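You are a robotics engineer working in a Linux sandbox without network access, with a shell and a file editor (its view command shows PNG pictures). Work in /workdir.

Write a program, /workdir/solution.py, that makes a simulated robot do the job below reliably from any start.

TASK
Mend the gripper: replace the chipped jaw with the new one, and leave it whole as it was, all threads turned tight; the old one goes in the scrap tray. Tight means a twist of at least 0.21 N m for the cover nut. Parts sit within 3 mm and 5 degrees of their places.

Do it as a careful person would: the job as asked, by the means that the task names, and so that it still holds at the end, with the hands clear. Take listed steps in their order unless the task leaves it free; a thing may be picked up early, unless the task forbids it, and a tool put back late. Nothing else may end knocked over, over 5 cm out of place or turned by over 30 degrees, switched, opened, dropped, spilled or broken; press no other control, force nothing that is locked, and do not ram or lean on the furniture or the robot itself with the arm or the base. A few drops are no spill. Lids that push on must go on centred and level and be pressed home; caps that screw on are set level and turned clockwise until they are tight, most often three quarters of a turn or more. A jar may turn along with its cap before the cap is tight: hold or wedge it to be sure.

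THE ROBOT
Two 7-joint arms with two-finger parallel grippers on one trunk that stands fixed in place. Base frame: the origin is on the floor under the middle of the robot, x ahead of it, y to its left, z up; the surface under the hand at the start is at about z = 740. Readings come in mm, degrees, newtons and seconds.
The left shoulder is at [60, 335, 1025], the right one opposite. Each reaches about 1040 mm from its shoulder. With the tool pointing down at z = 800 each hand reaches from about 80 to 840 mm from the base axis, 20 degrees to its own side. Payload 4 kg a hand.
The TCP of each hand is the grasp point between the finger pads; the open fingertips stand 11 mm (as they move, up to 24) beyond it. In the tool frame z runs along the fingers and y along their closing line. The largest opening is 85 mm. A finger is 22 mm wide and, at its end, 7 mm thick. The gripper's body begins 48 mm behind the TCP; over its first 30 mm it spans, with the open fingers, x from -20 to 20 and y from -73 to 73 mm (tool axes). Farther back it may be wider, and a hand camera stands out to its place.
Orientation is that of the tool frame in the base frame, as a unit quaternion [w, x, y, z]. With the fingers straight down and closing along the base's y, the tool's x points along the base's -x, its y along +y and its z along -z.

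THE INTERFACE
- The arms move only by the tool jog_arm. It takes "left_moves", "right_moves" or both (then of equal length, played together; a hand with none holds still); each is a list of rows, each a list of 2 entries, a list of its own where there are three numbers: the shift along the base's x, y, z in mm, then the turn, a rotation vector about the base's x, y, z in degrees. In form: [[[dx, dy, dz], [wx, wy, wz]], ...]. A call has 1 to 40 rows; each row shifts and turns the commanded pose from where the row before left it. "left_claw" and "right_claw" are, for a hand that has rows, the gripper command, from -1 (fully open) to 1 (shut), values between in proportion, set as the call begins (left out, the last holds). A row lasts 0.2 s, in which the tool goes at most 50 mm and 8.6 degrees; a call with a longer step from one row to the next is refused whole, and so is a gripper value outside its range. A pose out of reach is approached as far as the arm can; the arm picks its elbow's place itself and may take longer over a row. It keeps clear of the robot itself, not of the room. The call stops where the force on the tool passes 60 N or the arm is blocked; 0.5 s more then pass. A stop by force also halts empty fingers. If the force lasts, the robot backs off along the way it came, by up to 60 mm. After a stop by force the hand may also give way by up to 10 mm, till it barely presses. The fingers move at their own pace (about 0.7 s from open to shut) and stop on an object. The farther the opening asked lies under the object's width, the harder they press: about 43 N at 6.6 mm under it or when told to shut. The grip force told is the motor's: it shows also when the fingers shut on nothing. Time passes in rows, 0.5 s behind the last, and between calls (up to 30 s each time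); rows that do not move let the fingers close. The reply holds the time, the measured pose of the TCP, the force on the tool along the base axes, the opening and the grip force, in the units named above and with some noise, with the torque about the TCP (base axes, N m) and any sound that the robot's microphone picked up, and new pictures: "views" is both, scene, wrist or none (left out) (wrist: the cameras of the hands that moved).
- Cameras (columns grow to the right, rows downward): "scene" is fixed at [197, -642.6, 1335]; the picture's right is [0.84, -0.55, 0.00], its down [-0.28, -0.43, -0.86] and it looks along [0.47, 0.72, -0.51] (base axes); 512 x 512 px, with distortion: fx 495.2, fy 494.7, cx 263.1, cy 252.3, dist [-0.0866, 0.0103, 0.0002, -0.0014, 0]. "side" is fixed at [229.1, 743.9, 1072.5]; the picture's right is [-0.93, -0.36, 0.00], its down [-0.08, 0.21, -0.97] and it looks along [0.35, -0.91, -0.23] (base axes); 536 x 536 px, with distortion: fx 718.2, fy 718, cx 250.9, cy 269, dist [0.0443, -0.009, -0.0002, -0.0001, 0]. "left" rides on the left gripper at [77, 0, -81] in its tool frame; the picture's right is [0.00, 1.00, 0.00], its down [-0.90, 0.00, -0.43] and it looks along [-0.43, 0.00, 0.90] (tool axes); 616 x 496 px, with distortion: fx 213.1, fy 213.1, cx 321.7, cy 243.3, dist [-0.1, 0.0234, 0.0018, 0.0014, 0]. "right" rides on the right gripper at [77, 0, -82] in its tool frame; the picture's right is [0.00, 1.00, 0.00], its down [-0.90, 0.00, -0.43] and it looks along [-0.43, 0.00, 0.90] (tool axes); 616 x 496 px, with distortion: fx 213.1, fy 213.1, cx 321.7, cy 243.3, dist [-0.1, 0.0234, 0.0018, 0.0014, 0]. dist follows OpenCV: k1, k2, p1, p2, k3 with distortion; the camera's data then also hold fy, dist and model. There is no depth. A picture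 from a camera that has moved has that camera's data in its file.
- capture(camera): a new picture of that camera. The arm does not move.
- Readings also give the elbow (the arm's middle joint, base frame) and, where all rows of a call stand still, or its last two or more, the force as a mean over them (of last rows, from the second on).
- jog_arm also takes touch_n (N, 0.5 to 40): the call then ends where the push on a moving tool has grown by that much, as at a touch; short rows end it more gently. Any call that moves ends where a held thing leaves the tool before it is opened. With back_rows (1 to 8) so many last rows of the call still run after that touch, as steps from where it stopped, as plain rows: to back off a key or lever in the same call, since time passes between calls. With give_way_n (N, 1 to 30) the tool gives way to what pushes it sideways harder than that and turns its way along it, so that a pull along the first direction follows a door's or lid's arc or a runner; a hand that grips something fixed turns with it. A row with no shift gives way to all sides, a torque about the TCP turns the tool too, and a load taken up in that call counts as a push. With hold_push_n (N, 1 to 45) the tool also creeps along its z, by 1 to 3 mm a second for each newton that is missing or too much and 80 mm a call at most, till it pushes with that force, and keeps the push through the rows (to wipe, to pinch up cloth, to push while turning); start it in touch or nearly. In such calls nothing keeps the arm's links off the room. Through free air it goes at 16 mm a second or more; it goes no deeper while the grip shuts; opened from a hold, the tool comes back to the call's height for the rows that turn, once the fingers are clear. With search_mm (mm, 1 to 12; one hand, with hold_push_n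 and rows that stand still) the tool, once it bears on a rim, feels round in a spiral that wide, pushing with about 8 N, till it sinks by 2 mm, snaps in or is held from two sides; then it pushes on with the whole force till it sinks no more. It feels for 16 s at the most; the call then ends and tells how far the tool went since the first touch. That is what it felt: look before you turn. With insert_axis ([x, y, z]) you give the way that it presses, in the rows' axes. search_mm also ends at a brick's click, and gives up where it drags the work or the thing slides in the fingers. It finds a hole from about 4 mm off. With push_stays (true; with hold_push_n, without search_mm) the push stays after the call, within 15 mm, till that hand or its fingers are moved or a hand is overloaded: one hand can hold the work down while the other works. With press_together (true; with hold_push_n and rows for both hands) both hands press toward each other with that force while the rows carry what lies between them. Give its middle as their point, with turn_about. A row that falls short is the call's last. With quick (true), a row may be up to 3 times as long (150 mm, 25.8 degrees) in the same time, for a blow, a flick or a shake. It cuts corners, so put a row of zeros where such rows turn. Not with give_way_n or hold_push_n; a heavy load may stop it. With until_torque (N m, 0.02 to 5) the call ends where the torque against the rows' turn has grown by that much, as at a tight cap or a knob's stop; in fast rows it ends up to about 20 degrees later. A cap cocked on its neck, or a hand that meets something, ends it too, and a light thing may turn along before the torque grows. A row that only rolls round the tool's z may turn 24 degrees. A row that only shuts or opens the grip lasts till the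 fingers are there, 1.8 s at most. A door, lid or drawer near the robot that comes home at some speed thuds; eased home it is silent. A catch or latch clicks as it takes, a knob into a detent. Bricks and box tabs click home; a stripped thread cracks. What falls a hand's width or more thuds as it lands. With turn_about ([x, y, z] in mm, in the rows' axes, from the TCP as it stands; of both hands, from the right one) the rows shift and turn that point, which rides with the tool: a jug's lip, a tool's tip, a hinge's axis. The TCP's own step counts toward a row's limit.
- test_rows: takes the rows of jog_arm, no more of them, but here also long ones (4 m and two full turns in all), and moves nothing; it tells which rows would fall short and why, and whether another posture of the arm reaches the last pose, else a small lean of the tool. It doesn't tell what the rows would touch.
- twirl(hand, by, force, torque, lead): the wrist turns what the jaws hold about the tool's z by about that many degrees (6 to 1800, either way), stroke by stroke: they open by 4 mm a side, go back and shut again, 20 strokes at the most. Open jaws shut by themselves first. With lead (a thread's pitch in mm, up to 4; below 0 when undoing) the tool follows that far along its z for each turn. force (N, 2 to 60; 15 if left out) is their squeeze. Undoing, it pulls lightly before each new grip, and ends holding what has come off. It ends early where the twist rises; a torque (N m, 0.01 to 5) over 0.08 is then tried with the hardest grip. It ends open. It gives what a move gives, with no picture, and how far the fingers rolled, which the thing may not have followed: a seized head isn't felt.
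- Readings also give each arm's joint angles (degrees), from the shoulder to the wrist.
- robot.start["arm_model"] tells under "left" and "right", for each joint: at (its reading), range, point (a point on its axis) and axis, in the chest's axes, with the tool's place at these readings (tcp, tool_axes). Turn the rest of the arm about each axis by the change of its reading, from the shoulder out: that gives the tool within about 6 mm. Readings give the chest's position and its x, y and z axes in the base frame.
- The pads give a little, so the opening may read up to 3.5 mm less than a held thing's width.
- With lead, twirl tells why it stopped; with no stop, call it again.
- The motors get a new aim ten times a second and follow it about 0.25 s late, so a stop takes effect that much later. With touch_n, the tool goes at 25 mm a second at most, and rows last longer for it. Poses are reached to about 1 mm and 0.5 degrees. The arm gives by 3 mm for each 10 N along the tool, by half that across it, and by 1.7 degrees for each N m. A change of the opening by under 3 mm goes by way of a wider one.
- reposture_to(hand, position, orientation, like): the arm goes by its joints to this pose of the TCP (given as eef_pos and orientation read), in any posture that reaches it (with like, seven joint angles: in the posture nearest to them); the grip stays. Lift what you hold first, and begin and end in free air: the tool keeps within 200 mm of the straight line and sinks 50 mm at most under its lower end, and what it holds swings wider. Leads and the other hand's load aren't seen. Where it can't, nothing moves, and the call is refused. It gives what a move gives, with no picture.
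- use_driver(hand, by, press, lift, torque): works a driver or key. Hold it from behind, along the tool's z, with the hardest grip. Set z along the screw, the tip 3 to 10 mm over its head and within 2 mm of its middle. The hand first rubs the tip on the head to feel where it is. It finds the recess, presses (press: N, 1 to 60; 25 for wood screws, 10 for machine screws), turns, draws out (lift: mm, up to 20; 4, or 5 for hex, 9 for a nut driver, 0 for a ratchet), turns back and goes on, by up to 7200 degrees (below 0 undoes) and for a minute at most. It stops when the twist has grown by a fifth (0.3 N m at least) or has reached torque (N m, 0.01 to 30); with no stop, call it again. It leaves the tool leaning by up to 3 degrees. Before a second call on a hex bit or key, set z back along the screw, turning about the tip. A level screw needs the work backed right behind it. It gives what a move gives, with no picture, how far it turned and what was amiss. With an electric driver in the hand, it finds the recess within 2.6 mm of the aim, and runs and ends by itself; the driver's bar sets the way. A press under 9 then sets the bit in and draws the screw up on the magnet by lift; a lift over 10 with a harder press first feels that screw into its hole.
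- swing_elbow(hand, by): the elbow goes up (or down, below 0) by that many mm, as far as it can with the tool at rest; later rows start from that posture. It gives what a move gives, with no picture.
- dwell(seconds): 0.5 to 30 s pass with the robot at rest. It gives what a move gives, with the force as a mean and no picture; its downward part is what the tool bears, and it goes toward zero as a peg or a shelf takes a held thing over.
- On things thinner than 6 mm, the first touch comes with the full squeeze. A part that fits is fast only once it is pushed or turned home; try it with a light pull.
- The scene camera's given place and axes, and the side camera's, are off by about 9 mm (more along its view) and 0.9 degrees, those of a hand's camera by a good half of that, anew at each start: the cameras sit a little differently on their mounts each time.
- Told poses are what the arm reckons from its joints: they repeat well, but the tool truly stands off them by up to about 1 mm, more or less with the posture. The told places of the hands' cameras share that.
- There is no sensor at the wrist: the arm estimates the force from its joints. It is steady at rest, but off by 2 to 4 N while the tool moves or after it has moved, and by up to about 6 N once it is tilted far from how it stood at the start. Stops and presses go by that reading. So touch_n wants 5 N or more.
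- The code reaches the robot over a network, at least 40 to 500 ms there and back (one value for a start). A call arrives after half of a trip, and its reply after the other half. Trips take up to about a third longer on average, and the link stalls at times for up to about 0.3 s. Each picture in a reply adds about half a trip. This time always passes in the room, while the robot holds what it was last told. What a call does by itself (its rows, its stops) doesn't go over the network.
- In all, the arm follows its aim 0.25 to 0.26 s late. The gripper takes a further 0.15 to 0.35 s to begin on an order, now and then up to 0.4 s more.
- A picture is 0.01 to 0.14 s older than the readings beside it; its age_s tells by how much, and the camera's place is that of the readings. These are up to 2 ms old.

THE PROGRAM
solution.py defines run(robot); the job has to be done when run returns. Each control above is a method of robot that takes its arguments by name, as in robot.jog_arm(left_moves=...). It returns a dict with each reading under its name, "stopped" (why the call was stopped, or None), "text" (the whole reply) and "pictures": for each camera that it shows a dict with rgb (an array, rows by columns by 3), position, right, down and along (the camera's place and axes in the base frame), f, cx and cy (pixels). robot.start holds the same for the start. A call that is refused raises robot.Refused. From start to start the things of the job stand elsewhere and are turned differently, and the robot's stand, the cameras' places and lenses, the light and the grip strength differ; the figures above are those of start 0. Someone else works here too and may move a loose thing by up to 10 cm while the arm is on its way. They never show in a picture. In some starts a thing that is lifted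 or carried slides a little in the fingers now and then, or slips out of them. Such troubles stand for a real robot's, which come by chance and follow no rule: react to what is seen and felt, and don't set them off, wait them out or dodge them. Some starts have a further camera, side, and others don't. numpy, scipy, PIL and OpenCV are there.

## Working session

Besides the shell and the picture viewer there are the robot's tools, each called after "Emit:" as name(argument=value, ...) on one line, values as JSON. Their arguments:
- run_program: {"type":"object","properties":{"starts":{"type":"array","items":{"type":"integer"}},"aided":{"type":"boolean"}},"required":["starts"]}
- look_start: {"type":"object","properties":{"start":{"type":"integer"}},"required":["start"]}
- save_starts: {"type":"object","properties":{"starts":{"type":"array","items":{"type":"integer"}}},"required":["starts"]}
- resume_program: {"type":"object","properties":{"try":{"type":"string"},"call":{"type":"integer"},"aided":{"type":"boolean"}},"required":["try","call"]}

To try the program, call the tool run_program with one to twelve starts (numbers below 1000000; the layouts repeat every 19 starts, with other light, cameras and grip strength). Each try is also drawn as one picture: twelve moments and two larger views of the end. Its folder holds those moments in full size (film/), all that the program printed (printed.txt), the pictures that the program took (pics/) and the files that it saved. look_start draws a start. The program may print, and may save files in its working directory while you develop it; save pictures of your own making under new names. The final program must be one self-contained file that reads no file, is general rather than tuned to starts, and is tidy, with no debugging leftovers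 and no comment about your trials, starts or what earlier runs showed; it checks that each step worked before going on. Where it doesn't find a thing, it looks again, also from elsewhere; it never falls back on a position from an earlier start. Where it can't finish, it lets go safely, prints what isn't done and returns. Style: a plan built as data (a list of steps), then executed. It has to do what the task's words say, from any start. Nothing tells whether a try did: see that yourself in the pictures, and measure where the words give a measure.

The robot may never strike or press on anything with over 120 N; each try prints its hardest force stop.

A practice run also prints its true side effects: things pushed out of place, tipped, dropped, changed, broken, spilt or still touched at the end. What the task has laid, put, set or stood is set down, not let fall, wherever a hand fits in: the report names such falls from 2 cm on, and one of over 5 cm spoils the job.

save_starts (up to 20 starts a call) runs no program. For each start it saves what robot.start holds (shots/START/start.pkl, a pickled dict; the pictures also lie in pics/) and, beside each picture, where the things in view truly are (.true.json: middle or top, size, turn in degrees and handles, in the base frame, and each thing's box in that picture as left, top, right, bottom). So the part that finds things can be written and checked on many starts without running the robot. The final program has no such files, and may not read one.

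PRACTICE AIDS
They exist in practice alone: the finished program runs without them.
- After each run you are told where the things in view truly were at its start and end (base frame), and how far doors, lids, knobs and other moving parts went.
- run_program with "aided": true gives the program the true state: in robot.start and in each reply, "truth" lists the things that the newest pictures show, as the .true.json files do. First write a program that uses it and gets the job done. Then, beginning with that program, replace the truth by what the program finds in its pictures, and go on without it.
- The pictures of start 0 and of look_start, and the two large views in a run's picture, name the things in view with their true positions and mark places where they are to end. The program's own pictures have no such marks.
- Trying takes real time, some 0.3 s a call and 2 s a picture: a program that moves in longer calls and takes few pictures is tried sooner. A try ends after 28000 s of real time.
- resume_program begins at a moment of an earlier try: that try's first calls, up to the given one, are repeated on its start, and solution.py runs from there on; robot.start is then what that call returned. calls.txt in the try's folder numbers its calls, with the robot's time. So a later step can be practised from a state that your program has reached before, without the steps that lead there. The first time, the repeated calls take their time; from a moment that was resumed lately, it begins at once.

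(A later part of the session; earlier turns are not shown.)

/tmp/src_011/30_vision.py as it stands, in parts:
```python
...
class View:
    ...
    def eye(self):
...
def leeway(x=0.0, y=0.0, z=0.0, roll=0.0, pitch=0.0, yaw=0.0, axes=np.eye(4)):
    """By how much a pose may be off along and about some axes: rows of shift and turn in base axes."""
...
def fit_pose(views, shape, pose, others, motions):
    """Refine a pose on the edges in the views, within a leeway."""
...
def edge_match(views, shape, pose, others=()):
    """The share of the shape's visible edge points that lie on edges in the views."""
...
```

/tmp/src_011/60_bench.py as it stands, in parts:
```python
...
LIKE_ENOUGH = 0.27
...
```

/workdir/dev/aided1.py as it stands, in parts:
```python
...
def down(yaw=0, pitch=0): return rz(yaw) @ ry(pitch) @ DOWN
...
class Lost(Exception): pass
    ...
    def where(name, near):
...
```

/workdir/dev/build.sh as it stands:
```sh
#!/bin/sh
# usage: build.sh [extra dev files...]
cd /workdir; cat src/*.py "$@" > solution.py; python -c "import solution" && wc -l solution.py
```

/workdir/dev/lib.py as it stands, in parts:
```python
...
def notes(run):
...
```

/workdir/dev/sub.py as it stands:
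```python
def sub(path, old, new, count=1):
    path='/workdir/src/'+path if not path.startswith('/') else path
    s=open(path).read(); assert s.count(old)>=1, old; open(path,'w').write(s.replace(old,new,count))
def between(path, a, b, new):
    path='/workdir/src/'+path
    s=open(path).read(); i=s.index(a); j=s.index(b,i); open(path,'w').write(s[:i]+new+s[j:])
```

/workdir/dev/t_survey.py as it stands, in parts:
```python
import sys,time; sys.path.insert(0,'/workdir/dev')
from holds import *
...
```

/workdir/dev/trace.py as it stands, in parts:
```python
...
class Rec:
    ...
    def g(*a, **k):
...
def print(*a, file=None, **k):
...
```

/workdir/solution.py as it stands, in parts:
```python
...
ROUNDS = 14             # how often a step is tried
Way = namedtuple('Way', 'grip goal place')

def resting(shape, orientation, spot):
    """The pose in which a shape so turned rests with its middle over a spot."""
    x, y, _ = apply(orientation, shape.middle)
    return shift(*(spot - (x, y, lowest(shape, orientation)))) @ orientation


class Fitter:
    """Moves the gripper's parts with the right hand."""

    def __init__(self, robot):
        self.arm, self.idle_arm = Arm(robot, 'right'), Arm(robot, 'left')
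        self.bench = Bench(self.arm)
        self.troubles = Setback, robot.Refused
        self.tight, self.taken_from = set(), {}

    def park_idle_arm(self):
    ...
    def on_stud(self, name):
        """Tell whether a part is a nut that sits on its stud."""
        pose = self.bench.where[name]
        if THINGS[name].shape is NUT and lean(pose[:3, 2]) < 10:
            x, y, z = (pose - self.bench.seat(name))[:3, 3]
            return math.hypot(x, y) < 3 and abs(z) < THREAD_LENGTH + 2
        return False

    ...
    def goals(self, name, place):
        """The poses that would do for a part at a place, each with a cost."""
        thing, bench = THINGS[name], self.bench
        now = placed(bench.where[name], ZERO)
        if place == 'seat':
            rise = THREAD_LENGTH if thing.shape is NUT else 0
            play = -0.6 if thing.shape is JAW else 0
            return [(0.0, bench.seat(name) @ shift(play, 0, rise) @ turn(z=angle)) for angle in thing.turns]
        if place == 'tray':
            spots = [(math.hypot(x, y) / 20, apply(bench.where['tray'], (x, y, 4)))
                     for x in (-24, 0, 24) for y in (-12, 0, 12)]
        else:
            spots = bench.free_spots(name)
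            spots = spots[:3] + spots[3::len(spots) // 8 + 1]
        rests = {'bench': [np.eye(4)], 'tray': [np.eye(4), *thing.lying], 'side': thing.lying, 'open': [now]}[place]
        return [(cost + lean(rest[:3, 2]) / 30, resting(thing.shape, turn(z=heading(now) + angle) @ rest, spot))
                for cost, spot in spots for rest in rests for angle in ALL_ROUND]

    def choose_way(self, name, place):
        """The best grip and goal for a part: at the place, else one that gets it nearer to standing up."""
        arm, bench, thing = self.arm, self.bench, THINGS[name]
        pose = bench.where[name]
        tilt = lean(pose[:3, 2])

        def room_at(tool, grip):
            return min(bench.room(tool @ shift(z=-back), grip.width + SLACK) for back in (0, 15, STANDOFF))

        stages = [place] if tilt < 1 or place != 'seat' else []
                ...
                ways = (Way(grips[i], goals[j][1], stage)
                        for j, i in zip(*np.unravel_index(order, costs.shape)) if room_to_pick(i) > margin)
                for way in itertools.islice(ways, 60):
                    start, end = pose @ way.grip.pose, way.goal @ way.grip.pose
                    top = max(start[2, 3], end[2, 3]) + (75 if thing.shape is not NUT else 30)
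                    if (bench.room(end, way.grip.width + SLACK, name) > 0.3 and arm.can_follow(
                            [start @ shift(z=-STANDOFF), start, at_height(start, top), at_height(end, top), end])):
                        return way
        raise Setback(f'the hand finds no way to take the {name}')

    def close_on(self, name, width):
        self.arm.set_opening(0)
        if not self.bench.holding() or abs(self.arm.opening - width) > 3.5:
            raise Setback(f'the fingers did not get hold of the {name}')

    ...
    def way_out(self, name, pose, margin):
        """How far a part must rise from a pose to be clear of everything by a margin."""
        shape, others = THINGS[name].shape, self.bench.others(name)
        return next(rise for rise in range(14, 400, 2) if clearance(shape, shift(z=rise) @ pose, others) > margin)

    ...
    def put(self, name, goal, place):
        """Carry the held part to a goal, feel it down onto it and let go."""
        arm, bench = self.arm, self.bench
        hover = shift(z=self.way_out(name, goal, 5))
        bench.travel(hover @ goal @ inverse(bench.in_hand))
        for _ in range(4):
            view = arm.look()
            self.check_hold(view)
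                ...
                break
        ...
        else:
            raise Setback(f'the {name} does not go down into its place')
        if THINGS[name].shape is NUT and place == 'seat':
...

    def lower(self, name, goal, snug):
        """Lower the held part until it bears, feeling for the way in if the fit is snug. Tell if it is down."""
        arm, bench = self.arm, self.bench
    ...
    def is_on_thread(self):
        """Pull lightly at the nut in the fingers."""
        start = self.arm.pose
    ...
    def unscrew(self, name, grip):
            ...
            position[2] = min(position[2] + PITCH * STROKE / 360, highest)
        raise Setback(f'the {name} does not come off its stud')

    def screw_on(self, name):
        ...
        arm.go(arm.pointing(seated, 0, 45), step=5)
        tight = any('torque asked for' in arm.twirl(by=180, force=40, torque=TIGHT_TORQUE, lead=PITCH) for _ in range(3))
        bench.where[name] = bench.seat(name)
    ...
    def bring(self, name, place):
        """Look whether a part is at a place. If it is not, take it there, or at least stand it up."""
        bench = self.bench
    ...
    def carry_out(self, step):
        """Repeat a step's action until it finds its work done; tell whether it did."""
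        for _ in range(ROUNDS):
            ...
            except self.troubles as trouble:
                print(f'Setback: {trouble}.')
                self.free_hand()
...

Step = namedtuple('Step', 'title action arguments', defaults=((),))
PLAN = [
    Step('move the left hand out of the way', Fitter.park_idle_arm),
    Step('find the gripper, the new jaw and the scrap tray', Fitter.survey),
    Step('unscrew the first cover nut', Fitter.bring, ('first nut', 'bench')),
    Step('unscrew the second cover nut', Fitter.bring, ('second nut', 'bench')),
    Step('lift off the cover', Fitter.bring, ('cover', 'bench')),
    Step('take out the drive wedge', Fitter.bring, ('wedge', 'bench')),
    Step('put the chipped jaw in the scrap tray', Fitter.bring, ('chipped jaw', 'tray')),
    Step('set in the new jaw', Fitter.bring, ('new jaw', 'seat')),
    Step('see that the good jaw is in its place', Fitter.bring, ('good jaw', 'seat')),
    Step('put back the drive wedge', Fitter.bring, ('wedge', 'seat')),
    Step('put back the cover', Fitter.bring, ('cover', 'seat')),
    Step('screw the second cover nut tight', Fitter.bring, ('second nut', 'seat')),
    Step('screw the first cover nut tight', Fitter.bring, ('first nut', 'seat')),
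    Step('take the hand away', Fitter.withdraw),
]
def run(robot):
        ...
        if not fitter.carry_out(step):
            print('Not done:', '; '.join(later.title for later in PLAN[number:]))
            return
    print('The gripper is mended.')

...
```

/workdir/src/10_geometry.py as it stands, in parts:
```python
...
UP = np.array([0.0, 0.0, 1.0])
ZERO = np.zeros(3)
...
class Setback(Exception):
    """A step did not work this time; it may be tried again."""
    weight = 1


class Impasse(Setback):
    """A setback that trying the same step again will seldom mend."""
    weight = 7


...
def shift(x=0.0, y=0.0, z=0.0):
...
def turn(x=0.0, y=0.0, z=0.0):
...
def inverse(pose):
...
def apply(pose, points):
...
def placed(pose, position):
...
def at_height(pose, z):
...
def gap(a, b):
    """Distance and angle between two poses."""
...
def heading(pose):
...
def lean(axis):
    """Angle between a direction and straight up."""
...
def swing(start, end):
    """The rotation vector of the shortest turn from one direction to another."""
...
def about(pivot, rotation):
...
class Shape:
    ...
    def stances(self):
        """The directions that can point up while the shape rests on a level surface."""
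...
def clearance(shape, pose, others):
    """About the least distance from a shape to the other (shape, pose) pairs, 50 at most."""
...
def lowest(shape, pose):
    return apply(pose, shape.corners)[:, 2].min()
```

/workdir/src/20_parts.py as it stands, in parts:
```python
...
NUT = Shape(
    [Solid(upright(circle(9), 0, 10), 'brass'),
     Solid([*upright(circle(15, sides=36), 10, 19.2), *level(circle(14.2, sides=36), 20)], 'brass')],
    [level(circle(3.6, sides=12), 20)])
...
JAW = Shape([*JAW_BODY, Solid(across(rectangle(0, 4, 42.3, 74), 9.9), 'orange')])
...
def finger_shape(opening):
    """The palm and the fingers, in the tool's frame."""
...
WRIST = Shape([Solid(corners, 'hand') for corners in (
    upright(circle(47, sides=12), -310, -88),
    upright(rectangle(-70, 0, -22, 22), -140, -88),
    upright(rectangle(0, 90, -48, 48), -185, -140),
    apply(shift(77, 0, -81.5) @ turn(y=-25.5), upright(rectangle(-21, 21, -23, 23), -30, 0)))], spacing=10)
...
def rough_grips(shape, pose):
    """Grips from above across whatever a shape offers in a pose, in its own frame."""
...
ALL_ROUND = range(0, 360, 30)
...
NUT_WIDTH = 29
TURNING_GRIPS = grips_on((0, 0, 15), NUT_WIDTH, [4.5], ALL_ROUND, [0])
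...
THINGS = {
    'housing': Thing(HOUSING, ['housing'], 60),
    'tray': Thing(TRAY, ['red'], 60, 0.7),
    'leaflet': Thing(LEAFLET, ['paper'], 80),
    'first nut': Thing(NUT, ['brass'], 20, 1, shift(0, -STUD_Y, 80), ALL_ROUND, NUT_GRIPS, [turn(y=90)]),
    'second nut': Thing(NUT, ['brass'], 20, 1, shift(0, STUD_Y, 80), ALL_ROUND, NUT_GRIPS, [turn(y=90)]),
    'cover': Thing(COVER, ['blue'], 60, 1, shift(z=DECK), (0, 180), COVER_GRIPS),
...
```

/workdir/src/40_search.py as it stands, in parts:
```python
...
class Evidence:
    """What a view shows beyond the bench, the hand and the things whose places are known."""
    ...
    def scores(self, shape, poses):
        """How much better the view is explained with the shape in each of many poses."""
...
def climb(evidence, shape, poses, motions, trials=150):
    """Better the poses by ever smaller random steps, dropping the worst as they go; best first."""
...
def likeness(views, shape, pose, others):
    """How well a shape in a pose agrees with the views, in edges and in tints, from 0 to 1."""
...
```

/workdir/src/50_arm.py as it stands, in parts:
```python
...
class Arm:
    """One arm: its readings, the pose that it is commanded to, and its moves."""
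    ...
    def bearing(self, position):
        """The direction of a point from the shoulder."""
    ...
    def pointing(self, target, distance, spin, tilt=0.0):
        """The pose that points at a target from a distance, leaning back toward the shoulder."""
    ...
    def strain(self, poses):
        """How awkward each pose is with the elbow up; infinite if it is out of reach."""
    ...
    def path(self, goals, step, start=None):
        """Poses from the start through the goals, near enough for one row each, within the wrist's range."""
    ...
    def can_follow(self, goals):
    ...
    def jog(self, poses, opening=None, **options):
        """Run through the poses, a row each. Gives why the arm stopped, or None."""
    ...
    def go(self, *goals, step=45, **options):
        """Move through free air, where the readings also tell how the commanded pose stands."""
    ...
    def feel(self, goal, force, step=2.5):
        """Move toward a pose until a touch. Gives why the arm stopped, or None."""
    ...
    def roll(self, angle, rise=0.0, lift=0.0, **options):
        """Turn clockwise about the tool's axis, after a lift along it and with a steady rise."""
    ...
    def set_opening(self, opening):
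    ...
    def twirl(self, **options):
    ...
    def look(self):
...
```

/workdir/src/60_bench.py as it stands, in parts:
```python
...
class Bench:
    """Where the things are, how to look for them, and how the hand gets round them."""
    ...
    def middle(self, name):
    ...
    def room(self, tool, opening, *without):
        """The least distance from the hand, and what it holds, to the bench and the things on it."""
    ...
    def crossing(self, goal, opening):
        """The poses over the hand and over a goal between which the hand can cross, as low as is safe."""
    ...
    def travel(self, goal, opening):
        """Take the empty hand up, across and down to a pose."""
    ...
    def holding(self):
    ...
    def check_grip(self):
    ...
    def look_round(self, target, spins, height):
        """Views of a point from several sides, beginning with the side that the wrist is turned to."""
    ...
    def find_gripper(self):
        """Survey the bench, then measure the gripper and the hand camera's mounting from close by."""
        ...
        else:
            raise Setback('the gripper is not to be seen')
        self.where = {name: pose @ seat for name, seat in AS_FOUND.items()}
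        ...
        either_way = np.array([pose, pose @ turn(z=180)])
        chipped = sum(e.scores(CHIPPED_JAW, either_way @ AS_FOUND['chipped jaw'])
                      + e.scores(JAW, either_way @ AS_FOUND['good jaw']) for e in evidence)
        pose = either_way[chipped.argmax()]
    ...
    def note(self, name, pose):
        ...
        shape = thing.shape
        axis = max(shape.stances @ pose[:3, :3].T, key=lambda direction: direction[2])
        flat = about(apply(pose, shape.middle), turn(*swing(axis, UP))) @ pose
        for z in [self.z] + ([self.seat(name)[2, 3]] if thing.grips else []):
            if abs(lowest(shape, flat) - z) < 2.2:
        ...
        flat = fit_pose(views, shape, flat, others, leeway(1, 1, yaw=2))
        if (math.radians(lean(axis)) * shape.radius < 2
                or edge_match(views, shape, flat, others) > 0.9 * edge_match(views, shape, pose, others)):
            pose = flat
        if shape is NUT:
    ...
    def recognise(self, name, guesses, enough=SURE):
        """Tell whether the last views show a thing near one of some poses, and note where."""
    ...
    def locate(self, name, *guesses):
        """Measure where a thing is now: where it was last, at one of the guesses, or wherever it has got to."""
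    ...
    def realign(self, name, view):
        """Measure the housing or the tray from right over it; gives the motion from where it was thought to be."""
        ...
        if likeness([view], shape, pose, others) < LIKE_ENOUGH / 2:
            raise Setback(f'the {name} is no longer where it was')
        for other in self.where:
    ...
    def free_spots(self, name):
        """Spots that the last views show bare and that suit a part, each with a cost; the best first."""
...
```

```bash
cd /workdir && cat > src/70_job.py <<'E'
# ---------------------------------------------------------------- handling the parts

SLACK = 8               # how much wider than a part the fingers open
STANDOFF = 42           # from how far back the hand closes in on a part
THREAD_LENGTH, PITCH = 6.0, 1.0
STROKE = 230            # how far the wrist turns a nut in one go
STROKE_LEAD = PITCH * STROKE / 360
# N m. A nut is tight from 0.21 on; a little less is asked at each try, as weak fingers may slip first.
TIGHTENING_TORQUES = np.linspace(0.42, 0.31, 12)
Way = namedtuple('Way', 'grip goal place')


def resting(shape, orientation, spot):
    """The pose in which a shape so turned rests with its middle over a spot."""
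    x, y, _ = apply(orientation, shape.middle)
    return shift(*(spot - (x, y, lowest(shape, orientation)))) @ orientation


class Fitter:
    """Moves the gripper's parts with the right hand."""

    def __init__(self, robot):
        self.arm, self.idle_arm = Arm(robot, 'right'), Arm(robot, 'left')
        self.bench = Bench(self.arm)
        self.troubles = Setback, robot.Refused
        self.tight, self.last_places, self.failed_grips = set(), {}, []

    # ------------------------------------------------ choosing a way

    def on_stud(self, name):
        """Tell whether a part is a nut that sits on its stud."""
        pose = self.bench.where[name]
        if THINGS[name].shape is NUT and lean(pose[:3, 2]) < 10:
            x, y, z = (pose - self.bench.seat(name))[:3, 3]
            return math.hypot(x, y) < 3 and abs(z) < THREAD_LENGTH + 2
        return False

    def is_at(self, name, place):
        thing, pose = THINGS[name], self.bench.where[name]
        if place == 'seat':
            gaps = [gap(pose, self.bench.seat(name) @ turn(z=angle)) for angle in thing.turns]
            return any(mm < 2.3 and degrees < 4 for mm, degrees in gaps)
        if place == 'tray':
            x, y, z = apply(inverse(self.bench.where['tray']) @ pose, thing.shape.corners).T
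            return abs(x).max() < 74 and abs(y).max() < 59 and z.min() < 8
        return lean(pose[:3, 2]) < 1 and abs(pose[2, 3] - self.bench.z) < 1

    def goals(self, name, place):
        """The poses that would do for a part at a place, each with a cost.

        On the bench a part stands; a fallen one may first be laid on its side, or in the open as it lies.
        """
        thing, bench = THINGS[name], self.bench
        now = placed(bench.where[name], ZERO)
        if place == 'seat':
            rise = THREAD_LENGTH if thing.shape is NUT else 0
            play = -0.6 if thing.shape is JAW else 0
            return [(0.0, bench.seat(name) @ shift(play, 0, rise) @ turn(z=angle)) for angle in thing.turns]
        if place == 'tray':
            spots = [(math.hypot(x, y) / 20, apply(bench.where['tray'], (x, y, 4)))
                     for x in (-24, 0, 24) for y in (-12, 0, 12)]
        else:
            spots = bench.free_spots(name)
            spots = spots[:3] + spots[3::len(spots) // 8 + 1]
        rests = {'bench': [np.eye(4)], 'tray': [np.eye(4), *thing.lying], 'side': thing.lying,
                 'open': [laid_flat(thing.shape, now)]}[place]
        goals = [(cost + lean(rest[:3, 2]) / 30, resting(thing.shape, turn(z=heading(now) + angle) @ rest, spot))
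                 for cost, spot in spots for rest in rests for angle in ALL_ROUND]
        if place in ('side', 'open'):
            next_holds = np.array([grip.pose for grip in thing.grips if lean(-grip.pose[:3, 2]) < 60])
            goals = [(cost + min(self.arm.strain(goal @ next_holds).min(), 15), goal) for cost, goal in goals]
        return goals

    def choose_way(self, name, place):
        """The best grip and goal for a part: at the place, else one that gets it nearer to standing up."""
        thing, pose = THINGS[name], self.bench.where[name]
        tilt = lean(pose[:3, 2])
        stages = [place] if tilt < 1 or place != 'seat' or self.on_stud(name) else []
        for stage in dict.fromkeys([*stages, 'bench', *(['side'] if tilt > 95 else []), 'open']):
            grips = rough_grips(thing.shape, pose) if stage == 'open' else thing.grips
            if self.on_stud(name) or (thing.shape is NUT and stage == 'seat'):
                grips = TURNING_GRIPS
            goals = self.goals(name, stage)
            if goals and grips:
                for grip, goal in self.ways(name, grips, goals):
                    return Way(grip, goal, stage)
        raise Impasse(f'the hand finds no way to take the {name}')

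    def ways(self, name, grips, goals):
        """The pairs of a grip and a goal that the hand has room for and the arm can follow, the easiest first."""
        arm, bench, pose = self.arm, self.bench, self.bench.where[name]

        @functools.cache
        def room_to_pick(i):
            return min(bench.room(pose @ holds[i] @ shift(z=-back), grips[i].width + SLACK)
                       for back in (0, 15, STANDOFF))

        holds = np.array([grip.pose for grip in grips])
        costs = np.array([cost + gap(pose, goal)[1] / 90 + arm.strain(goal @ holds) for cost, goal in goals])
        costs += arm.strain(pose @ holds) + [grip.cost for grip in grips]
        for failed in self.failed_grips:
            costs += [3 * np.less(gap(tool, failed), (12, 12)).all() for tool in pose @ holds]
        order = np.argsort(costs, axis=None)[:np.isfinite(costs).sum()]
        for margin in (2.0, 0.3):
            pairs = ((grips[i], goals[j][1])
                     for j, i in zip(*np.unravel_index(order, costs.shape)) if room_to_pick(i) > margin)
            pairs = ((grip, goal) for grip, goal in itertools.islice(pairs, 600)
                     if bench.room(goal @ grip.pose, grip.width + SLACK, name) > 0.3)
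            for grip, goal in itertools.islice(pairs, 40):
                start, end = pose @ grip.pose, goal @ grip.pose
                top = max(start[2, 3], end[2, 3]) + (30 if THINGS[name].shape is NUT else 75)
                if arm.can_follow([start @ shift(z=-STANDOFF), start, at_height(start, top), at_height(end, top), end]):
                    yield grip, goal

    # ------------------------------------------------ picking and placing

    def reach_for(self, name, grip):
        """Take a last look at a part, and bring the open fingers round it."""
        arm, bench, shape = self.arm, self.bench, THINGS[name].shape
        pose, others = bench.where[name], bench.others(name)
        bench.travel(pose @ grip.pose @ shift(z=-STANDOFF), grip.width + SLACK)
        view = arm.look()
        if lean(pose[:3, 2]) < 1:
            pose = fit_pose([view], shape, pose, others, leeway(2, 2, yaw=3))
        else:
            pose = fit_pose([view, view, *bench.views], shape, pose, others, leeway(2, 2, 1, 2, 2, 4))
        if likeness([view], shape, pose, others) < LIKE_ENOUGH / 2:
            raise Setback(f'the {name} is no longer where it was')
        bench.where[name] = pose
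        arm.go(pose @ grip.pose @ shift(z=-STANDOFF + 10), pose @ grip.pose, step=5, touch_n=10)

    def close_on(self, name, width, tolerance=3.5):
        self.arm.set_opening(0)
        if not self.bench.holding() or abs(self.arm.opening - width) > tolerance:
            raise Setback(f'the fingers did not get hold of the {name}')

    def pick(self, name, way):
        """Grip a part, unscrew it if it is on its thread, and lift it clear."""
        arm, bench, grip = self.arm, self.bench, way.grip
        self.failed_grips.append(bench.where[name] @ grip.pose)
        self.reach_for(name, grip)
        if self.on_stud(name):
            self.unscrew(name)
            offset = ZERO
        else:
            self.close_on(name, grip.width, 30 if way.place == 'open' else 3.5)
            offset = (inverse(arm.pose) @ bench.where[name] @ grip.pose)[:3, 3] * (1, 0, 1)
        bench.held, bench.in_hand = name, shift(*offset) @ inverse(grip.pose)
        self.lift_clear()
        self.failed_grips.clear()

    def lift_clear(self):
        arm, bench = self.arm, self.bench
        bench.check_grip()
        arm.go(shift(z=self.way_out(bench.held, bench.where[bench.held], 14)) @ arm.aim, step=5, touch_n=20)
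        bench.check_grip()

    def way_out(self, name, pose, margin):
        """How far a part must rise from a pose to be clear of everything by a margin."""
        shape, others = THINGS[name].shape, self.bench.others(name)
        rises = (rise for rise in range(14, 150, 2) if clearance(shape, shift(z=rise) @ pose, others) > margin)
        return next(rises, 150)

    def check_hold(self, view):
        """Measure how the held part sits in the fingers. Tell whether it has slid down or swung."""
        bench, tool = self.bench, self.arm.pose
        bench.check_grip()
        shape, pose, others = THINGS[bench.held].shape, tool @ bench.in_hand, bench.others()
        evidence = Evidence(view, others)
        slid = np.array([shift(z=-drop) @ pose for drop in range(-4, 40, 2)])
        slid = slid[np.argsort(-evidence.scores(shape, slid))[:2]]
        swung = climb([evidence], shape, slid, leeway(z=2) + leeway(pitch=8, axes=tool), 60)[0]
        play = leeway(0.4, 0.4, 0.4, 0.2, 0.4, 0.3, axes=tool)
        fits = np.array([fit_pose([view], shape, guess, others, play) for guess in (pose, *slid, swung)])
        merits = evidence.scores(shape, fits).clip(0) * [likeness([view], shape, fit, others) for fit in fits]
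        best = np.argmax(merits * (1.2, 1, 1, 1 / 1.2))
        if best:
            bench.in_hand = inverse(tool) @ fits[best]
        return best > 0

    def carry(self, pose):
        """Lift the held part as high as its way needs, and take it across and down to a pose or a touch."""
        arm, bench = self.arm, self.bench
        start, end = bench.crossing(pose @ inverse(bench.in_hand), arm.opening)
        arm.go(start, step=15)
        if self.check_hold(arm.look()):
            start, end = bench.crossing(pose @ inverse(bench.in_hand), arm.opening)
        arm.go(start, end, step=30)
        bench.check_grip()
        goal = pose @ inverse(bench.in_hand)
        if end[2, 3] > goal[2, 3] + 1 and arm.feel(goal, 8, step=5):
            bench.check_grip()
            arm.go(shift(z=12) @ arm.aim, step=6)

    def put(self, name, goal, place):
        """Carry the held part to a goal, feel it down onto it and let go."""
        arm, bench = self.arm, self.bench
        onto_stud = THINGS[name].shape is NUT and place == 'seat'
        hover = shift(z=self.way_out(name, goal, 5))
        self.carry(hover @ goal)
        for _ in range(4):
            view = arm.look()
            self.check_hold(view)
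            if place in ('seat', 'tray'):
                goal = bench.realign('housing' if place == 'seat' else 'tray', view) @ goal
            over_it = hover @ goal @ inverse(bench.in_hand)
            arm.go(*bench.crossing(over_it, arm.opening) if gap(arm.aim, over_it)[0] > 8 else [], over_it, step=10)
            if self.lower(name, goal, snug=place == 'seat') and (not onto_stud or self.start_thread(name)):
                return self.tighten(name) if onto_stud else self.let_go()
            arm.go(at_height(arm.aim, over_it[2, 3]), step=5, touch_n=20)
        raise (Impasse if place == 'seat' else Setback)(f'the {name} does not go down into its place')

    def lower(self, name, goal, snug):
        """Lower the held part until it bears, feeling for the way in if the fit is snug. Tell if it is down."""
        arm, bench = self.arm, self.bench

        def height():
            bench.check_grip()
            return lowest(THINGS[name].shape, bench.where[name]) - lowest(THINGS[name].shape, goal)

        bench.check_grip()
        arm.feel(shift(z=-6) @ goal @ inverse(bench.in_hand), 6)
        before = math.inf
        while snug and 1.5 < height() < before - 2:
            before = height()
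            arm.jog([arm.aim] * 3, hold_push_n=10, search_mm=3, insert_axis=[0, 0, -1])
        if height() > 7:
            self.check_hold(arm.look())
        return height() < (7 if snug else 14)

    def let_go(self):
        arm, bench = self.arm, self.bench
        bench.held = None
        if bench.holding():
            arm.set_opening(arm.opening + SLACK)
        arm.jog(arm.path([arm.aim @ shift(z=-STANDOFF)], 12))

    def free_hand(self):
        """After a setback: set what is still held on a free spot, or else down where it is, and back away."""
        arm, bench, name = self.arm, self.bench, self.bench.held
        if name and bench.holding():
            hold = inverse(bench.in_hand)
            goals = sorted(self.goals(name, 'bench') + self.goals(name, 'open'),
                           key=lambda goal: goal[0] + arm.strain(goal[1] @ hold))
            with contextlib.suppress(*self.troubles):
                for _, goal in goals:
                    self.lift_clear()
                    return self.put(name, goal, 'bench')
        if name and bench.holding():
            arm.feel(at_height(arm.aim, bench.z), 6)
            bench.where[name] = arm.pose @ bench.in_hand
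        elif name:
            # It fell somewhere between where it was last felt and where it was missed.
            bench.where[name] = placed(bench.where[name], (bench.where[name] + arm.pose @ bench.in_hand)[:3, 3] / 2)
        self.let_go()

    # ------------------------------------------------ the nuts

    def is_on_thread(self):
        """Pull lightly at the nut in the fingers."""
        start = self.arm.pose
        self.arm.feel(shift(z=5) @ self.arm.aim, 8, step=2)
        return self.arm.pose[2, 3] - start[2, 3] < 2.5

    def nut_rise(self, name):
        return np.clip((self.bench.where[name] - self.bench.seat(name))[2, 3], 0, THREAD_LENGTH)

    def reach_round_nut(self, name, rise, spin):
        """Open the fingers, turn the wrist back and bring them round a nut that is so far up its thread."""
        arm, bench = self.arm, self.bench
        bench.where[name] = shift(z=rise) @ bench.seat(name)
        if bench.holding():
            arm.set_opening(NUT_WIDTH + SLACK)
        if arm.roll(arm.spin - spin, lift=11, opening=NUT_WIDTH + SLACK):
            raise Setback('the wrist could not turn back')
        arm.go(arm.pointing((bench.where[name] @ TURNING_GRIPS[0].pose)[:3, 3], 0, spin), step=6)

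    def unscrew(self, name):
        """Turn a nut anticlockwise, stroke by stroke, until it comes off in the fingers."""
        self.tight.discard(name)
        for rise in self.nut_rise(name) + STROKE_LEAD * np.arange(16):
            self.reach_round_nut(name, min(rise, THREAD_LENGTH), -STROKE / 2)
            self.close_on(name, NUT_WIDTH)
            self.arm.roll(-STROKE, rise=2)
            if not self.is_on_thread():
                return
        raise Impasse(f'the {name} does not come off its stud')

    def start_thread(self, name):
        """Give the held nut its first turn on the stud. Tell whether the thread has caught."""
        angle = self.arm.spin + STROKE / 2
        self.arm.roll(angle, until_torque=0.35)
        self.bench.where[name] = shift(z=THREAD_LENGTH - PITCH * angle / 360) @ self.bench.seat(name)
        return self.is_on_thread()

    def tighten(self, name):
        """Run a nut down its thread, stroke by stroke, and twist it tight."""
        arm, bench = self.arm, self.bench
        bench.held = None
        for rise in np.arange(self.nut_rise(name), 0.1, -STROKE_LEAD):
            self.reach_round_nut(name, rise, STROKE / 2)
            self.close_on(name, NUT_WIDTH)
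            lead = min(rise, STROKE_LEAD)
            arm.roll(360 * lead / PITCH, rise=-lead, until_torque=0.35)
        # Starting from here, the opening fingers stay clear of the cover's boss.
        spin = (heading(bench.where['housing']) + 45 - arm.bearing(bench.middle(name))) % 180 - 90
        for torque in TIGHTENING_TORQUES:
            self.reach_round_nut(name, 0, spin)
            if 'torque asked for' in arm.twirl(by=90, force=40, torque=float(torque), lead=PITCH):
                self.tight.add(name)
                return self.let_go()
        raise Setback(f'the {name} is not tight yet')

    # ------------------------------------------------ the steps: each tells whether it finds its work done

    def park_idle_arm(self):
        self.idle_arm.go(self.idle_arm.pointing((380, 500, 1100), 0, np.clip(self.idle_arm.spin, -130, 130)))
        return True

    def survey(self):
        if 'new jaw' not in self.bench.where:
            self.bench.find_gripper()
        return True

    def bring(self, name, place):
        """Look whether a part is at a place. If it is not, take it there, or at least stand it up."""
        bench = self.bench
        if place == 'tray':
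            bench.locate('tray')
        bench.locate(name, *self.last_places.get(name, ()))
        needs_turning = THINGS[name].shape is NUT and place == 'seat' and name not in self.tight
        if self.is_at(name, place) and not needs_turning:
            return True
        way = self.choose_way(name, place)
        self.last_places[name] = bench.where[name], way.goal
        if way.place == 'seat' and self.on_stud(name):
            self.reach_for(name, way.grip)
            self.tighten(name)
        else:
            self.pick(name, way)
            self.put(name, way.goal, way.place)
        return False

    def inspect(self, *names):
        bench = self.bench
        bench.views = bench.look_round(bench.middle('cover'), (-90, 0, 90), 170)
        for name in names:
            seat = bench.seat(name)
            if not bench.recognise(name, [seat], LIKE_ENOUGH) or gap(bench.where[name], seat)[0] > 5:
                raise Impasse(f'the {name} is out of its place')
        return True

    def withdraw(self):
        self.bench.travel(self.arm.pointing((450, -300, 1050), 0, 0), 85)
        return True

    def carry_out(self, step):
        """Repeat a step's action until it finds its work done; tell whether it did."""
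        patience = PATIENCE
        while patience > 0:
            try:
                if step.action(self, *step.arguments):
                    return True
                patience -= 1
            except self.troubles as trouble:
                print(f'Setback: {trouble}.')
                patience -= PATIENCE / 2 if isinstance(trouble, Impasse) else 1
                self.free_hand()
        return False


# ---------------------------------------------------------------- the plan

PATIENCE = 16           # how often a step is tried
PASSES = 2              # how often the plan is gone through from its start, where a step fails
Step = namedtuple('Step', 'title action arguments', defaults=((),))
PLAN = [
    Step('move the left hand out of the way', Fitter.park_idle_arm),
    Step('find the gripper, the new jaw and the scrap tray', Fitter.survey),
    Step('unscrew the first cover nut', Fitter.bring, ('first nut', 'bench')),
    Step('unscrew the second cover nut', Fitter.bring, ('second nut', 'bench')),
    Step('lift off the cover', Fitter.bring, ('cover', 'bench')),
    Step('take out the drive wedge', Fitter.bring, ('wedge', 'bench')),
    Step('put the chipped jaw in the scrap tray', Fitter.bring, ('chipped jaw', 'tray')),
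    Step('see that the good jaw is in its place', Fitter.bring, ('good jaw', 'seat')),
    Step('set in the new jaw', Fitter.bring, ('new jaw', 'seat')),
    Step('see that both jaws are in their places', Fitter.inspect, ('good jaw', 'new jaw')),
    Step('put back the drive wedge', Fitter.bring, ('wedge', 'seat')),
    Step('put back the cover', Fitter.bring, ('cover', 'seat')),
    Step('see that both jaws stand out of the cover', Fitter.inspect, ('good jaw', 'new jaw')),
    Step('screw the second cover nut tight', Fitter.bring, ('second nut', 'seat')),
    Step('screw the first cover nut tight', Fitter.bring, ('first nut', 'seat')),
    Step('see that the chipped jaw is still in the tray', Fitter.bring, ('chipped jaw', 'tray')),
    Step('take the hand away', Fitter.withdraw),
]


def run(robot):
    fitter = Fitter(robot)
    for _ in range(PASSES):
        not_done = list(itertools.dropwhile(fitter.carry_out, PLAN))
        if not not_done:
            print('The gripper is mended.')
            return
    fitter.carry_out(PLAN[-1])
    print('Not done:', '; '.join(step.title for step in not_done))
E
cat > /tmp/e3.py <<'E'
import sys; sys.path.insert(0,'/workdir/dev')
from sub import *
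sub('60_bench.py','''        axis = max(shape.stances @ pose[:3, :3].T, key=lambda direction: direction[2])
        flat = about(apply(pose, shape.middle), turn(*swing(axis, UP))) @ pose
''','''        flat = laid_flat(shape, pose)
        nearly_flat = math.radians(gap(pose, flat)[1]) * shape.radius < 2
''')
sub('60_bench.py','''        if (math.radians(lean(axis)) * shape.radius < 2
                or edge_match(views, shape, flat, others) > 0.9 * edge_match(views, shape, pose, others)):
''','''        if nearly_flat or edge_match(views, shape, flat, others) > 0.9 * edge_match(views, shape, pose, others):
''')
sub('10_geometry.py','''    return apply(pose, shape.corners)[:, 2].min()
''','''    return apply(pose, shape.corners)[:, 2].min()


def laid_flat(shape, pose):
    """A pose turned about the shape's middle into the nearest of its stances."""
    axis = max(shape.stances @ pose[:3, :3].T, key=lambda direction: direction[2])
    return about(apply(pose, shape.middle), turn(*swing(axis, UP))) @ pose
''')
sub('70_job.py',"bench.look_round(bench.middle('cover'), (-90, 0, 90), 170)","bench.look_round(bench.seat('cover')[:3, 3], (-90, 0, 90), 170)")
sub('10_geometry.py','    weight = 1\n',''); sub('10_geometry.py','    weight = 7\n','')
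E
python /tmp/e3.py; dev/build.sh
```

```text
1523 solution.py
```

```bash
cd /workdir && grep -h "out of reach" runs/011_*/log.txt | cut -c1-260 | head -5; cat > /tmp/e4.py <<'E'
import sys; sys.path.insert(0,'/workdir/dev')
from sub import *
sub('70_job.py',"if way.place == 'seat' and self.on_stud(name):","if needs_turning and self.on_stud(name):")
between('70_job.py',"    def free_hand(","            arm.feel(at_height(arm.aim, bench.z), 6)",'''    def set_aside(self, name):
        """Put the held part on a free spot of the bench, standing or as it hangs."""
        hold = inverse(self.bench.in_hand)
        goals = self.goals(name, 'bench') + self.goals(name, 'open')
        costs = [cost + self.arm.strain(goal @ hold) for cost, goal in goals]
        if np.isfinite(costs).any():
            self.lift_clear()
            self.put(name, goals[np.argmin(costs)][1], 'bench')

    def free_hand(self):
        """After a setback: set what is still held aside, or else down where it is, and back away."""
        arm, bench, name = self.arm, self.bench, self.bench.held
        if name and bench.holding():
            with contextlib.suppress(*self.troubles):
                return self.set_aside(name)
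        if name and bench.holding():
''')
s=open('/workdir/src/70_job.py').read()
s=s[:s.index('PATIENCE = 16')]+'''PATIENCE = 16           # how often a step is tried
FALLBACKS = 2           # how often the work may go back to an earlier step, where a step fails
Step = namedtuple('Step', 'title action arguments fall_back', defaults=((), None))
OPEN_UP = Step('lift off the cover', Fitter.bring, ('cover', 'bench'))
PLAN = [
    Step('move the left hand out of the way', Fitter.park_idle_arm),
    Step('find the gripper, the new jaw and the scrap tray', Fitter.survey),
    Step('unscrew the first cover nut', Fitter.bring, ('first nut', 'bench')),
    Step('unscrew the second cover nut', Fitter.bring, ('second nut', 'bench')),
    OPEN_UP,
    Step('take out the drive wedge', Fitter.bring, ('wedge', 'bench')),
    Step('put the chipped jaw in the scrap tray', Fitter.bring, ('chipped jaw', 'tray')),
    Step('see that the good jaw is in its place', Fitter.bring, ('good jaw', 'seat')),
    Step('set in the new jaw', Fitter.bring, ('new jaw', 'seat'), OPEN_UP),
    Step('put back the drive wedge', Fitter.bring, ('wedge', 'seat'), OPEN_UP),
    Step('put back the cover', Fitter.bring, ('cover', 'seat'), OPEN_UP),
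    Step('see that both jaws stand out of the cover', Fitter.inspect, ('good jaw', 'new jaw'), OPEN_UP),
    Step('screw the second cover nut tight', Fitter.bring, ('second nut', 'seat')),
    Step('screw the first cover nut tight', Fitter.bring, ('first nut', 'seat')),
    Step('see that the chipped jaw is still in the tray', Fitter.bring, ('chipped jaw', 'tray')),
    Step('take the hand away', Fitter.withdraw),
]


def run(robot):
    fitter, steps, fallbacks = Fitter(robot), PLAN, FALLBACKS
    while steps:
        if fitter.carry_out(steps[0]):
            steps = steps[1:]
        elif steps[0].fall_back and fallbacks:
            steps, fallbacks = PLAN[PLAN.index(steps[0].fall_back):], fallbacks - 1
        else:
            fitter.carry_out(PLAN[-1])
            print('Not done:', '; '.join(step.title for step in steps[:-1] or steps))
            return
    print('The gripper is mended.')
'''
open('/workdir/src/70_job.py','w').write(s)
sub('70_job.py','''        if 'new jaw' not in self.bench.where:
            self.bench.find_gripper()
''','''        self.bench.find_gripper()
''')
sub('60_bench.py',"raise Setback('the gripper is not to be seen')","raise Impasse('the gripper is not to be seen')")
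E
python /tmp/e4.py; dev/build.sh
cat > dev/t_plan.py <<'E'
import sys,time,collections; sys.path.insert(0,'/workdir/dev')
from holds import *
from multiprocessing import Pool
class Fake:
    class Refused(Exception): pass
    def __init__(s,run): s.start=log(run)[0][4]
    def test_rows(s,**k): return {'text':'ok'}
class FV:
    def shows_bench(s,p): return (p[...,0]>290)&(abs(p[...,1])<600)
RUNS=[os.path.basename(d) for d in sorted(glob.glob('/workdir/runs/011_*'))]
def one(seed):
    rng=np.random.default_rng(seed); run=RUNS[seed%12]
    f=Fitter(Fake(run)); b=f.bench; b.where=dict(notes(run)[0]['where']); b.views=[FV()]
    if 'leaflet' in b.where and b.where['leaflet'][0,3]>780: b.where['leaflet']=b.where['leaflet']@shift(-31)
    else: b.where.pop('leaflet',None)
    name=['first nut','wedge','new jaw'][seed//12%3]; s=THINGS[name].shape
    kinds=sorted({round(lean(u)) for u in s.stances}-{0}); k=rng.choice(kinds)
    u=rng.choice([u for u in s.stances if round(lean(u))==k])
    while True:
        p=resting(s,turn(z=rng.uniform(0,360))@turn(*swing(u,UP)),b.where['housing'][:3,3]+np.r_[rng.normal(size=2)*120,0])
        if clearance(s,p,b.others(name))>0.5 and p[0,3]>300: break
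    if s is NUT and k<179:
        x,y,_=np.cross(UP,p[:3,2])@p[:3,:3]; p=p@turn(z=math.degrees(math.atan2(-x,y)))
    b.where[name]=p; st=[]; t=time.time(); cl=clearance(s,p,b.others(name))
    try:
        while not f.is_at(name,'bench') and len(st)<6:
            w=f.choose_way(name,'bench'); st.append(w.place); b.where[name]=w.goal
    except Setback: st.append('NONE')
    return name,int(k),tuple(st),seed,p[:2,3].round().tolist(),round(cl),round(time.time()-t)
if __name__=='__main__':
    R=Pool(2).map(one,range(int(sys.argv[1])),4)
    for k,v in sorted(collections.Counter(r[:3] for r in R).items()): print(k,v,[r[3:6] for r in R if r[:3]==k][:5] if 'NONE' in k[2] or len(k[2])>3 else '')
    print(max(r[-1] for r in R))
E
time python dev/t_plan.py 288
```

```text
1529 solution.py
('first nut', 59, ('NONE',)) 3 [(42, [684.0, 55.0], 14), (144, [750.0, -22.0], 18), (219, [704.0, 319.0], 7)]
('first nut', 59, ('bench',)) 25 
('first nut', 59, ('open', 'bench')) 2 
('first nut', 90, ('NONE',)) 8 [(6, [743.0, 33.0], 50), (41, [768.0, -30.0], 23), (110, [866.0, -353.0], 50), (150, [650.0, 140.0], 15), (184, [816.0, -190.0], 50)]
('first nut', 90, ('bench',)) 11 
('first nut', 90, ('open', 'bench')) 6 
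('first nut', 90, ('open', 'open', 'open', 'open', 'open', 'bench')) 1 [(218, [478.0, -304.0], 50)]
('first nut', 90, ('open', 'open', 'open', 'open', 'open', 'open')) 5 [(43, [518.0, -219.0], 5), (76, [698.0, -144.0], 22), (109, [581.0, -257.0], 37), (189, [721.0, -133.0], 30), (258, [589.0, -248.0], 18)]
('first nut', 180, ('NONE',)) 7 [(4, [789.0, -121.0], 50), (5, [730.0, 146.0], 12), (82, [774.0, -166.0], 48), (183, [712.0, 106.0], 50), (216, [739.0, 19.0], 37)]
('first nut', 180, ('open', 'open', 'open', 'open', 'open', 'open')) 28 [(0, [633.0, 57.0], 47), (2, [591.0, -493.0], 27), (3, [564.0, -293.0], 50), (7, [470.0, -93.0], 28), (8, [425.0, -92.0], 50)]
('new jaw', 92, ('NONE',)) 4 [(69, [613.0, 135.0], 9), (212, [770.0, -2.0], 27), (214, [751.0, -115.0], 9), (284, [769.0, -99.0], 32)]
('new jaw', 92, ('bench',)) 12 
('new jaw', 92, ('open', 'bench')) 3 
('new jaw', 92, ('open', 'open', 'open', 'open', 'bench')) 1 [(65, [793.0, -275.0], 16)]
('new jaw', 100, ('NONE',)) 2 [(210, [672.0, 143.0], 18), (286, [846.0, 63.0], 50)]
('new jaw', 100, ('bench',)) 9 
('new jaw', 100, ('open', 'bench')) 6 
('new jaw', 100, ('open', 'open', 'bench')) 1 
('new jaw', 100, ('open', 'open', 'open', 'bench')) 1 [(135, [576.0, -241.0], 20)]
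('new jaw', 100, ('open', 'open', 'open', 'open', 'open', 'open')) 3 [(63, [355.0, -59.0], 50), (105, [746.0, -66.0], 3), (174, [525.0, -222.0], 17)]
('new jaw', 110, ('NONE',)) 1 [(104, [762.0, -104.0], 10)]
('new jaw', 110, ('bench',)) 3 
('new jaw', 110, ('open', 'bench')) 6 
('new jaw', 110, ('open', 'open', 'open', 'open', 'open', 'open')) 17 [(25, [561.0, -373.0], 50), (28, [826.0, -281.0], 50), (31, [694.0, -202.0], 12), (64, [383.0, -129.0], 49), (70, [744.0, -137.0], 16)]
('new jaw', 180, ('NONE',)) 3 [(26, [779.0, -13.0], 24), (136, [758.0, -11.0], 50), (245, [843.0, 126.0], 46)]
('new jaw', 180, ('open', 'open', 'open', 'open', 'open', 'open')) 2 [(71, [630.0, -286.0], 27), (100, [718.0, -116.0], 44)]
('new jaw', 180, ('open', 'open', 'open', 'open', 'side', 'bench')) 2 [(29, [537.0, -250.0], 50), (96, [491.0, -317.0], 50)]
('new jaw', 180, ('open', 'open', 'open', 'side', 'bench')) 2 [(132, [390.0, -119.0], 50), (134, [522.0, -199.0], 25)]
('new jaw', 180, ('open', 'open', 'side', 'bench')) 1 [(169, [356.0, 15.0], 50)]
('new jaw', 180, ('open', 'side', 'bench')) 2 
('new jaw', 180, ('side', 'bench')) 9 
('new jaw', 180, ('side', 'open', 'bench')) 2 
('new jaw', 180, ('side', 'open', 'open', 'open', 'open', 'bench')) 1 [(173, [668.0, -264.0], 50)]
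('new jaw', 180, ('side', 'open', 'open', 'open', 'open', 'open')) 3 [(170, [548.0, 136.0], 20), (179, [617.0, -332.0], 50), (243, [687.0, -196.0], 45)]
('wedge', 65, ('NONE',)) 2 [(123, [731.0, -48.0], 23), (233, [802.0, 94.0], 32)]
('wedge', 65, ('bench',)) 13 
('wedge', 69, ('NONE',)) 2 [(54, [713.0, 156.0], 41), (275, [1005.0, -8.0], 41)]
('wedge', 69, ('bench',)) 11 
('wedge', 69, ('open', 'bench')) 1 
('wedge', 90, ('NONE',)) 2 [(127, [750.0, 94.0], 50), (129, [699.0, 100.0], 31)]
('wedge', 90, ('bench',)) 10 
('wedge', 90, ('open', 'bench')) 5 
('wedge', 90, ('open', 'open', 'bench')) 1 
('wedge', 90, ('open', 'open', 'open', 'bench')) 2 [(16, [726.0, -51.0], 31), (229, [595.0, 83.0], 29)]
('wedge', 90, ('open', 'open', 'open', 'open', 'open', 'open')) 4 [(125, [502.0, -198.0], 33), (158, [440.0, -309.0], 50), (198, [689.0, -253.0], 50), (199, [439.0, -82.0], 19)]
('wedge', 127, ('NONE',)) 6 [(87, [643.0, 158.0], 12), (90, [795.0, -28.0], 50), (193, [683.0, 38.0], 47), (228, [768.0, -113.0], 8), (235, [742.0, 109.0], 31)]
('wedge', 127, ('open', 'open', 'open', 'open', 'open', 'open')) 16 [(12, [432.0, -157.0], 39), (17, [564.0, -220.0], 29), (22, [492.0, -103.0], 50), (50, [709.0, -347.0], 49), (53, [743.0, -183.0], 24)]
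('wedge', 180, ('NONE',)) 8 [(20, [756.0, -11.0], 32), (89, [769.0, -14.0], 28), (93, [731.0, 25.0], 8), (161, [803.0, -82.0], 8), (166, [794.0, -97.0], 38)]
('wedge', 180, ('open', 'open', 'open', 'open', 'open', 'open')) 13 [(13, [705.0, -92.0], 12), (15, [418.0, -163.0], 19), (18, [670.0, -184.0], 11), (52, [453.0, -131.0], 25), (55, [553.0, 74.0], 24)]
6
real	3m3.706s
user	5m56.804s
sys	0m0.812s
```

```bash
cd /workdir && cat > dev/t_graph.py <<'E'
import sys,time,collections; sys.path.insert(0,'/workdir/dev')
from holds import *
def ok(shape,u,g):
    T=resting(shape,turn(*swing(u,UP)),ZERO)@g.pose
    return lean(-T[:3,2]),min(lowest(finger_shape(round(g.width+SLACK)),T),lowest(finger_shape(round(g.width)),T),lowest(WRIST,T))
for name in ('first nut','wedge','new jaw'):
    t=THINGS[name]; s=t.shape; S={}
    for u in s.stances:
        if s is NUT and abs(u[1])>.1: continue
        S.setdefault(round(lean(u)),u)
    O={k:np.array([ok(s,u,g) for g in t.grips]) for k,u in S.items()}
    for a in sorted(S):
        for b in sorted(S):
            if b<a:
                tl=np.maximum(O[a][:,0],O[b][:,0]); rm=np.minimum(O[a][:,1],O[b][:,1])
                m=(tl<63)
                print(name,a,b,'n',(m&(rm>.3)).sum(),'best room',rm[m].max().round(1) if m.any() else None,'min tilt',tl[rm>.3].min().round() if (rm>.3).any() else None)
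E
python dev/t_graph.py
```

```text
first nut 59 0 n 25 best room 5.4 min tilt 34.0
first nut 90 0 n 7 best room 3.5 min tilt 45.0
first nut 90 59 n 19 best room 5.5 min tilt 21.0
first nut 180 0 n 0 best room None min tilt None
first nut 180 59 n 0 best room None min tilt None
first nut 180 90 n 0 best room -4.6 min tilt None
wedge 65 0 n 171 best room 18.5 min tilt 35.0
wedge 69 0 n 143 best room 16.7 min tilt 35.0
wedge 69 65 n 170 best room 12.0 min tilt 28.0
wedge 90 0 n 5 best room 2.7 min tilt 45.0
wedge 90 65 n 15 best room 5.8 min tilt 46.0
wedge 90 69 n 0 best room -0.2 min tilt None
wedge 127 0 n 0 best room None min tilt None
wedge 127 65 n 2 best room 1.9 min tilt 58.0
wedge 127 69 n 4 best room 4.5 min tilt 41.0
wedge 127 90 n 0 best room -7.0 min tilt None
wedge 180 0 n 0 best room None min tilt None
wedge 180 65 n 0 best room -13.7 min tilt None
wedge 180 69 n 0 best room -4.7 min tilt None
wedge 180 90 n 0 best room -2.8 min tilt None
wedge 180 127 n 0 best room -2.8 min tilt None
new jaw 92 0 n 5 best room 2.6 min tilt 47.0
new jaw 100 0 n 2 best room 0.3 min tilt 55.0
new jaw 100 92 n 0 best room None min tilt None
new jaw 110 0 n 3 best room 9.5 min tilt 55.0
new jaw 110 92 n 0 best room None min tilt None
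new jaw 110 100 n 0 best room None min tilt None
new jaw 180 0 n 0 best room None min tilt None
new jaw 180 92 n 5 best room 3.1 min tilt 45.0
new jaw 180 100 n 4 best room 2.8 min tilt 45.0
new jaw 180 110 n 16 best room 14.4 min tilt 35.0
```

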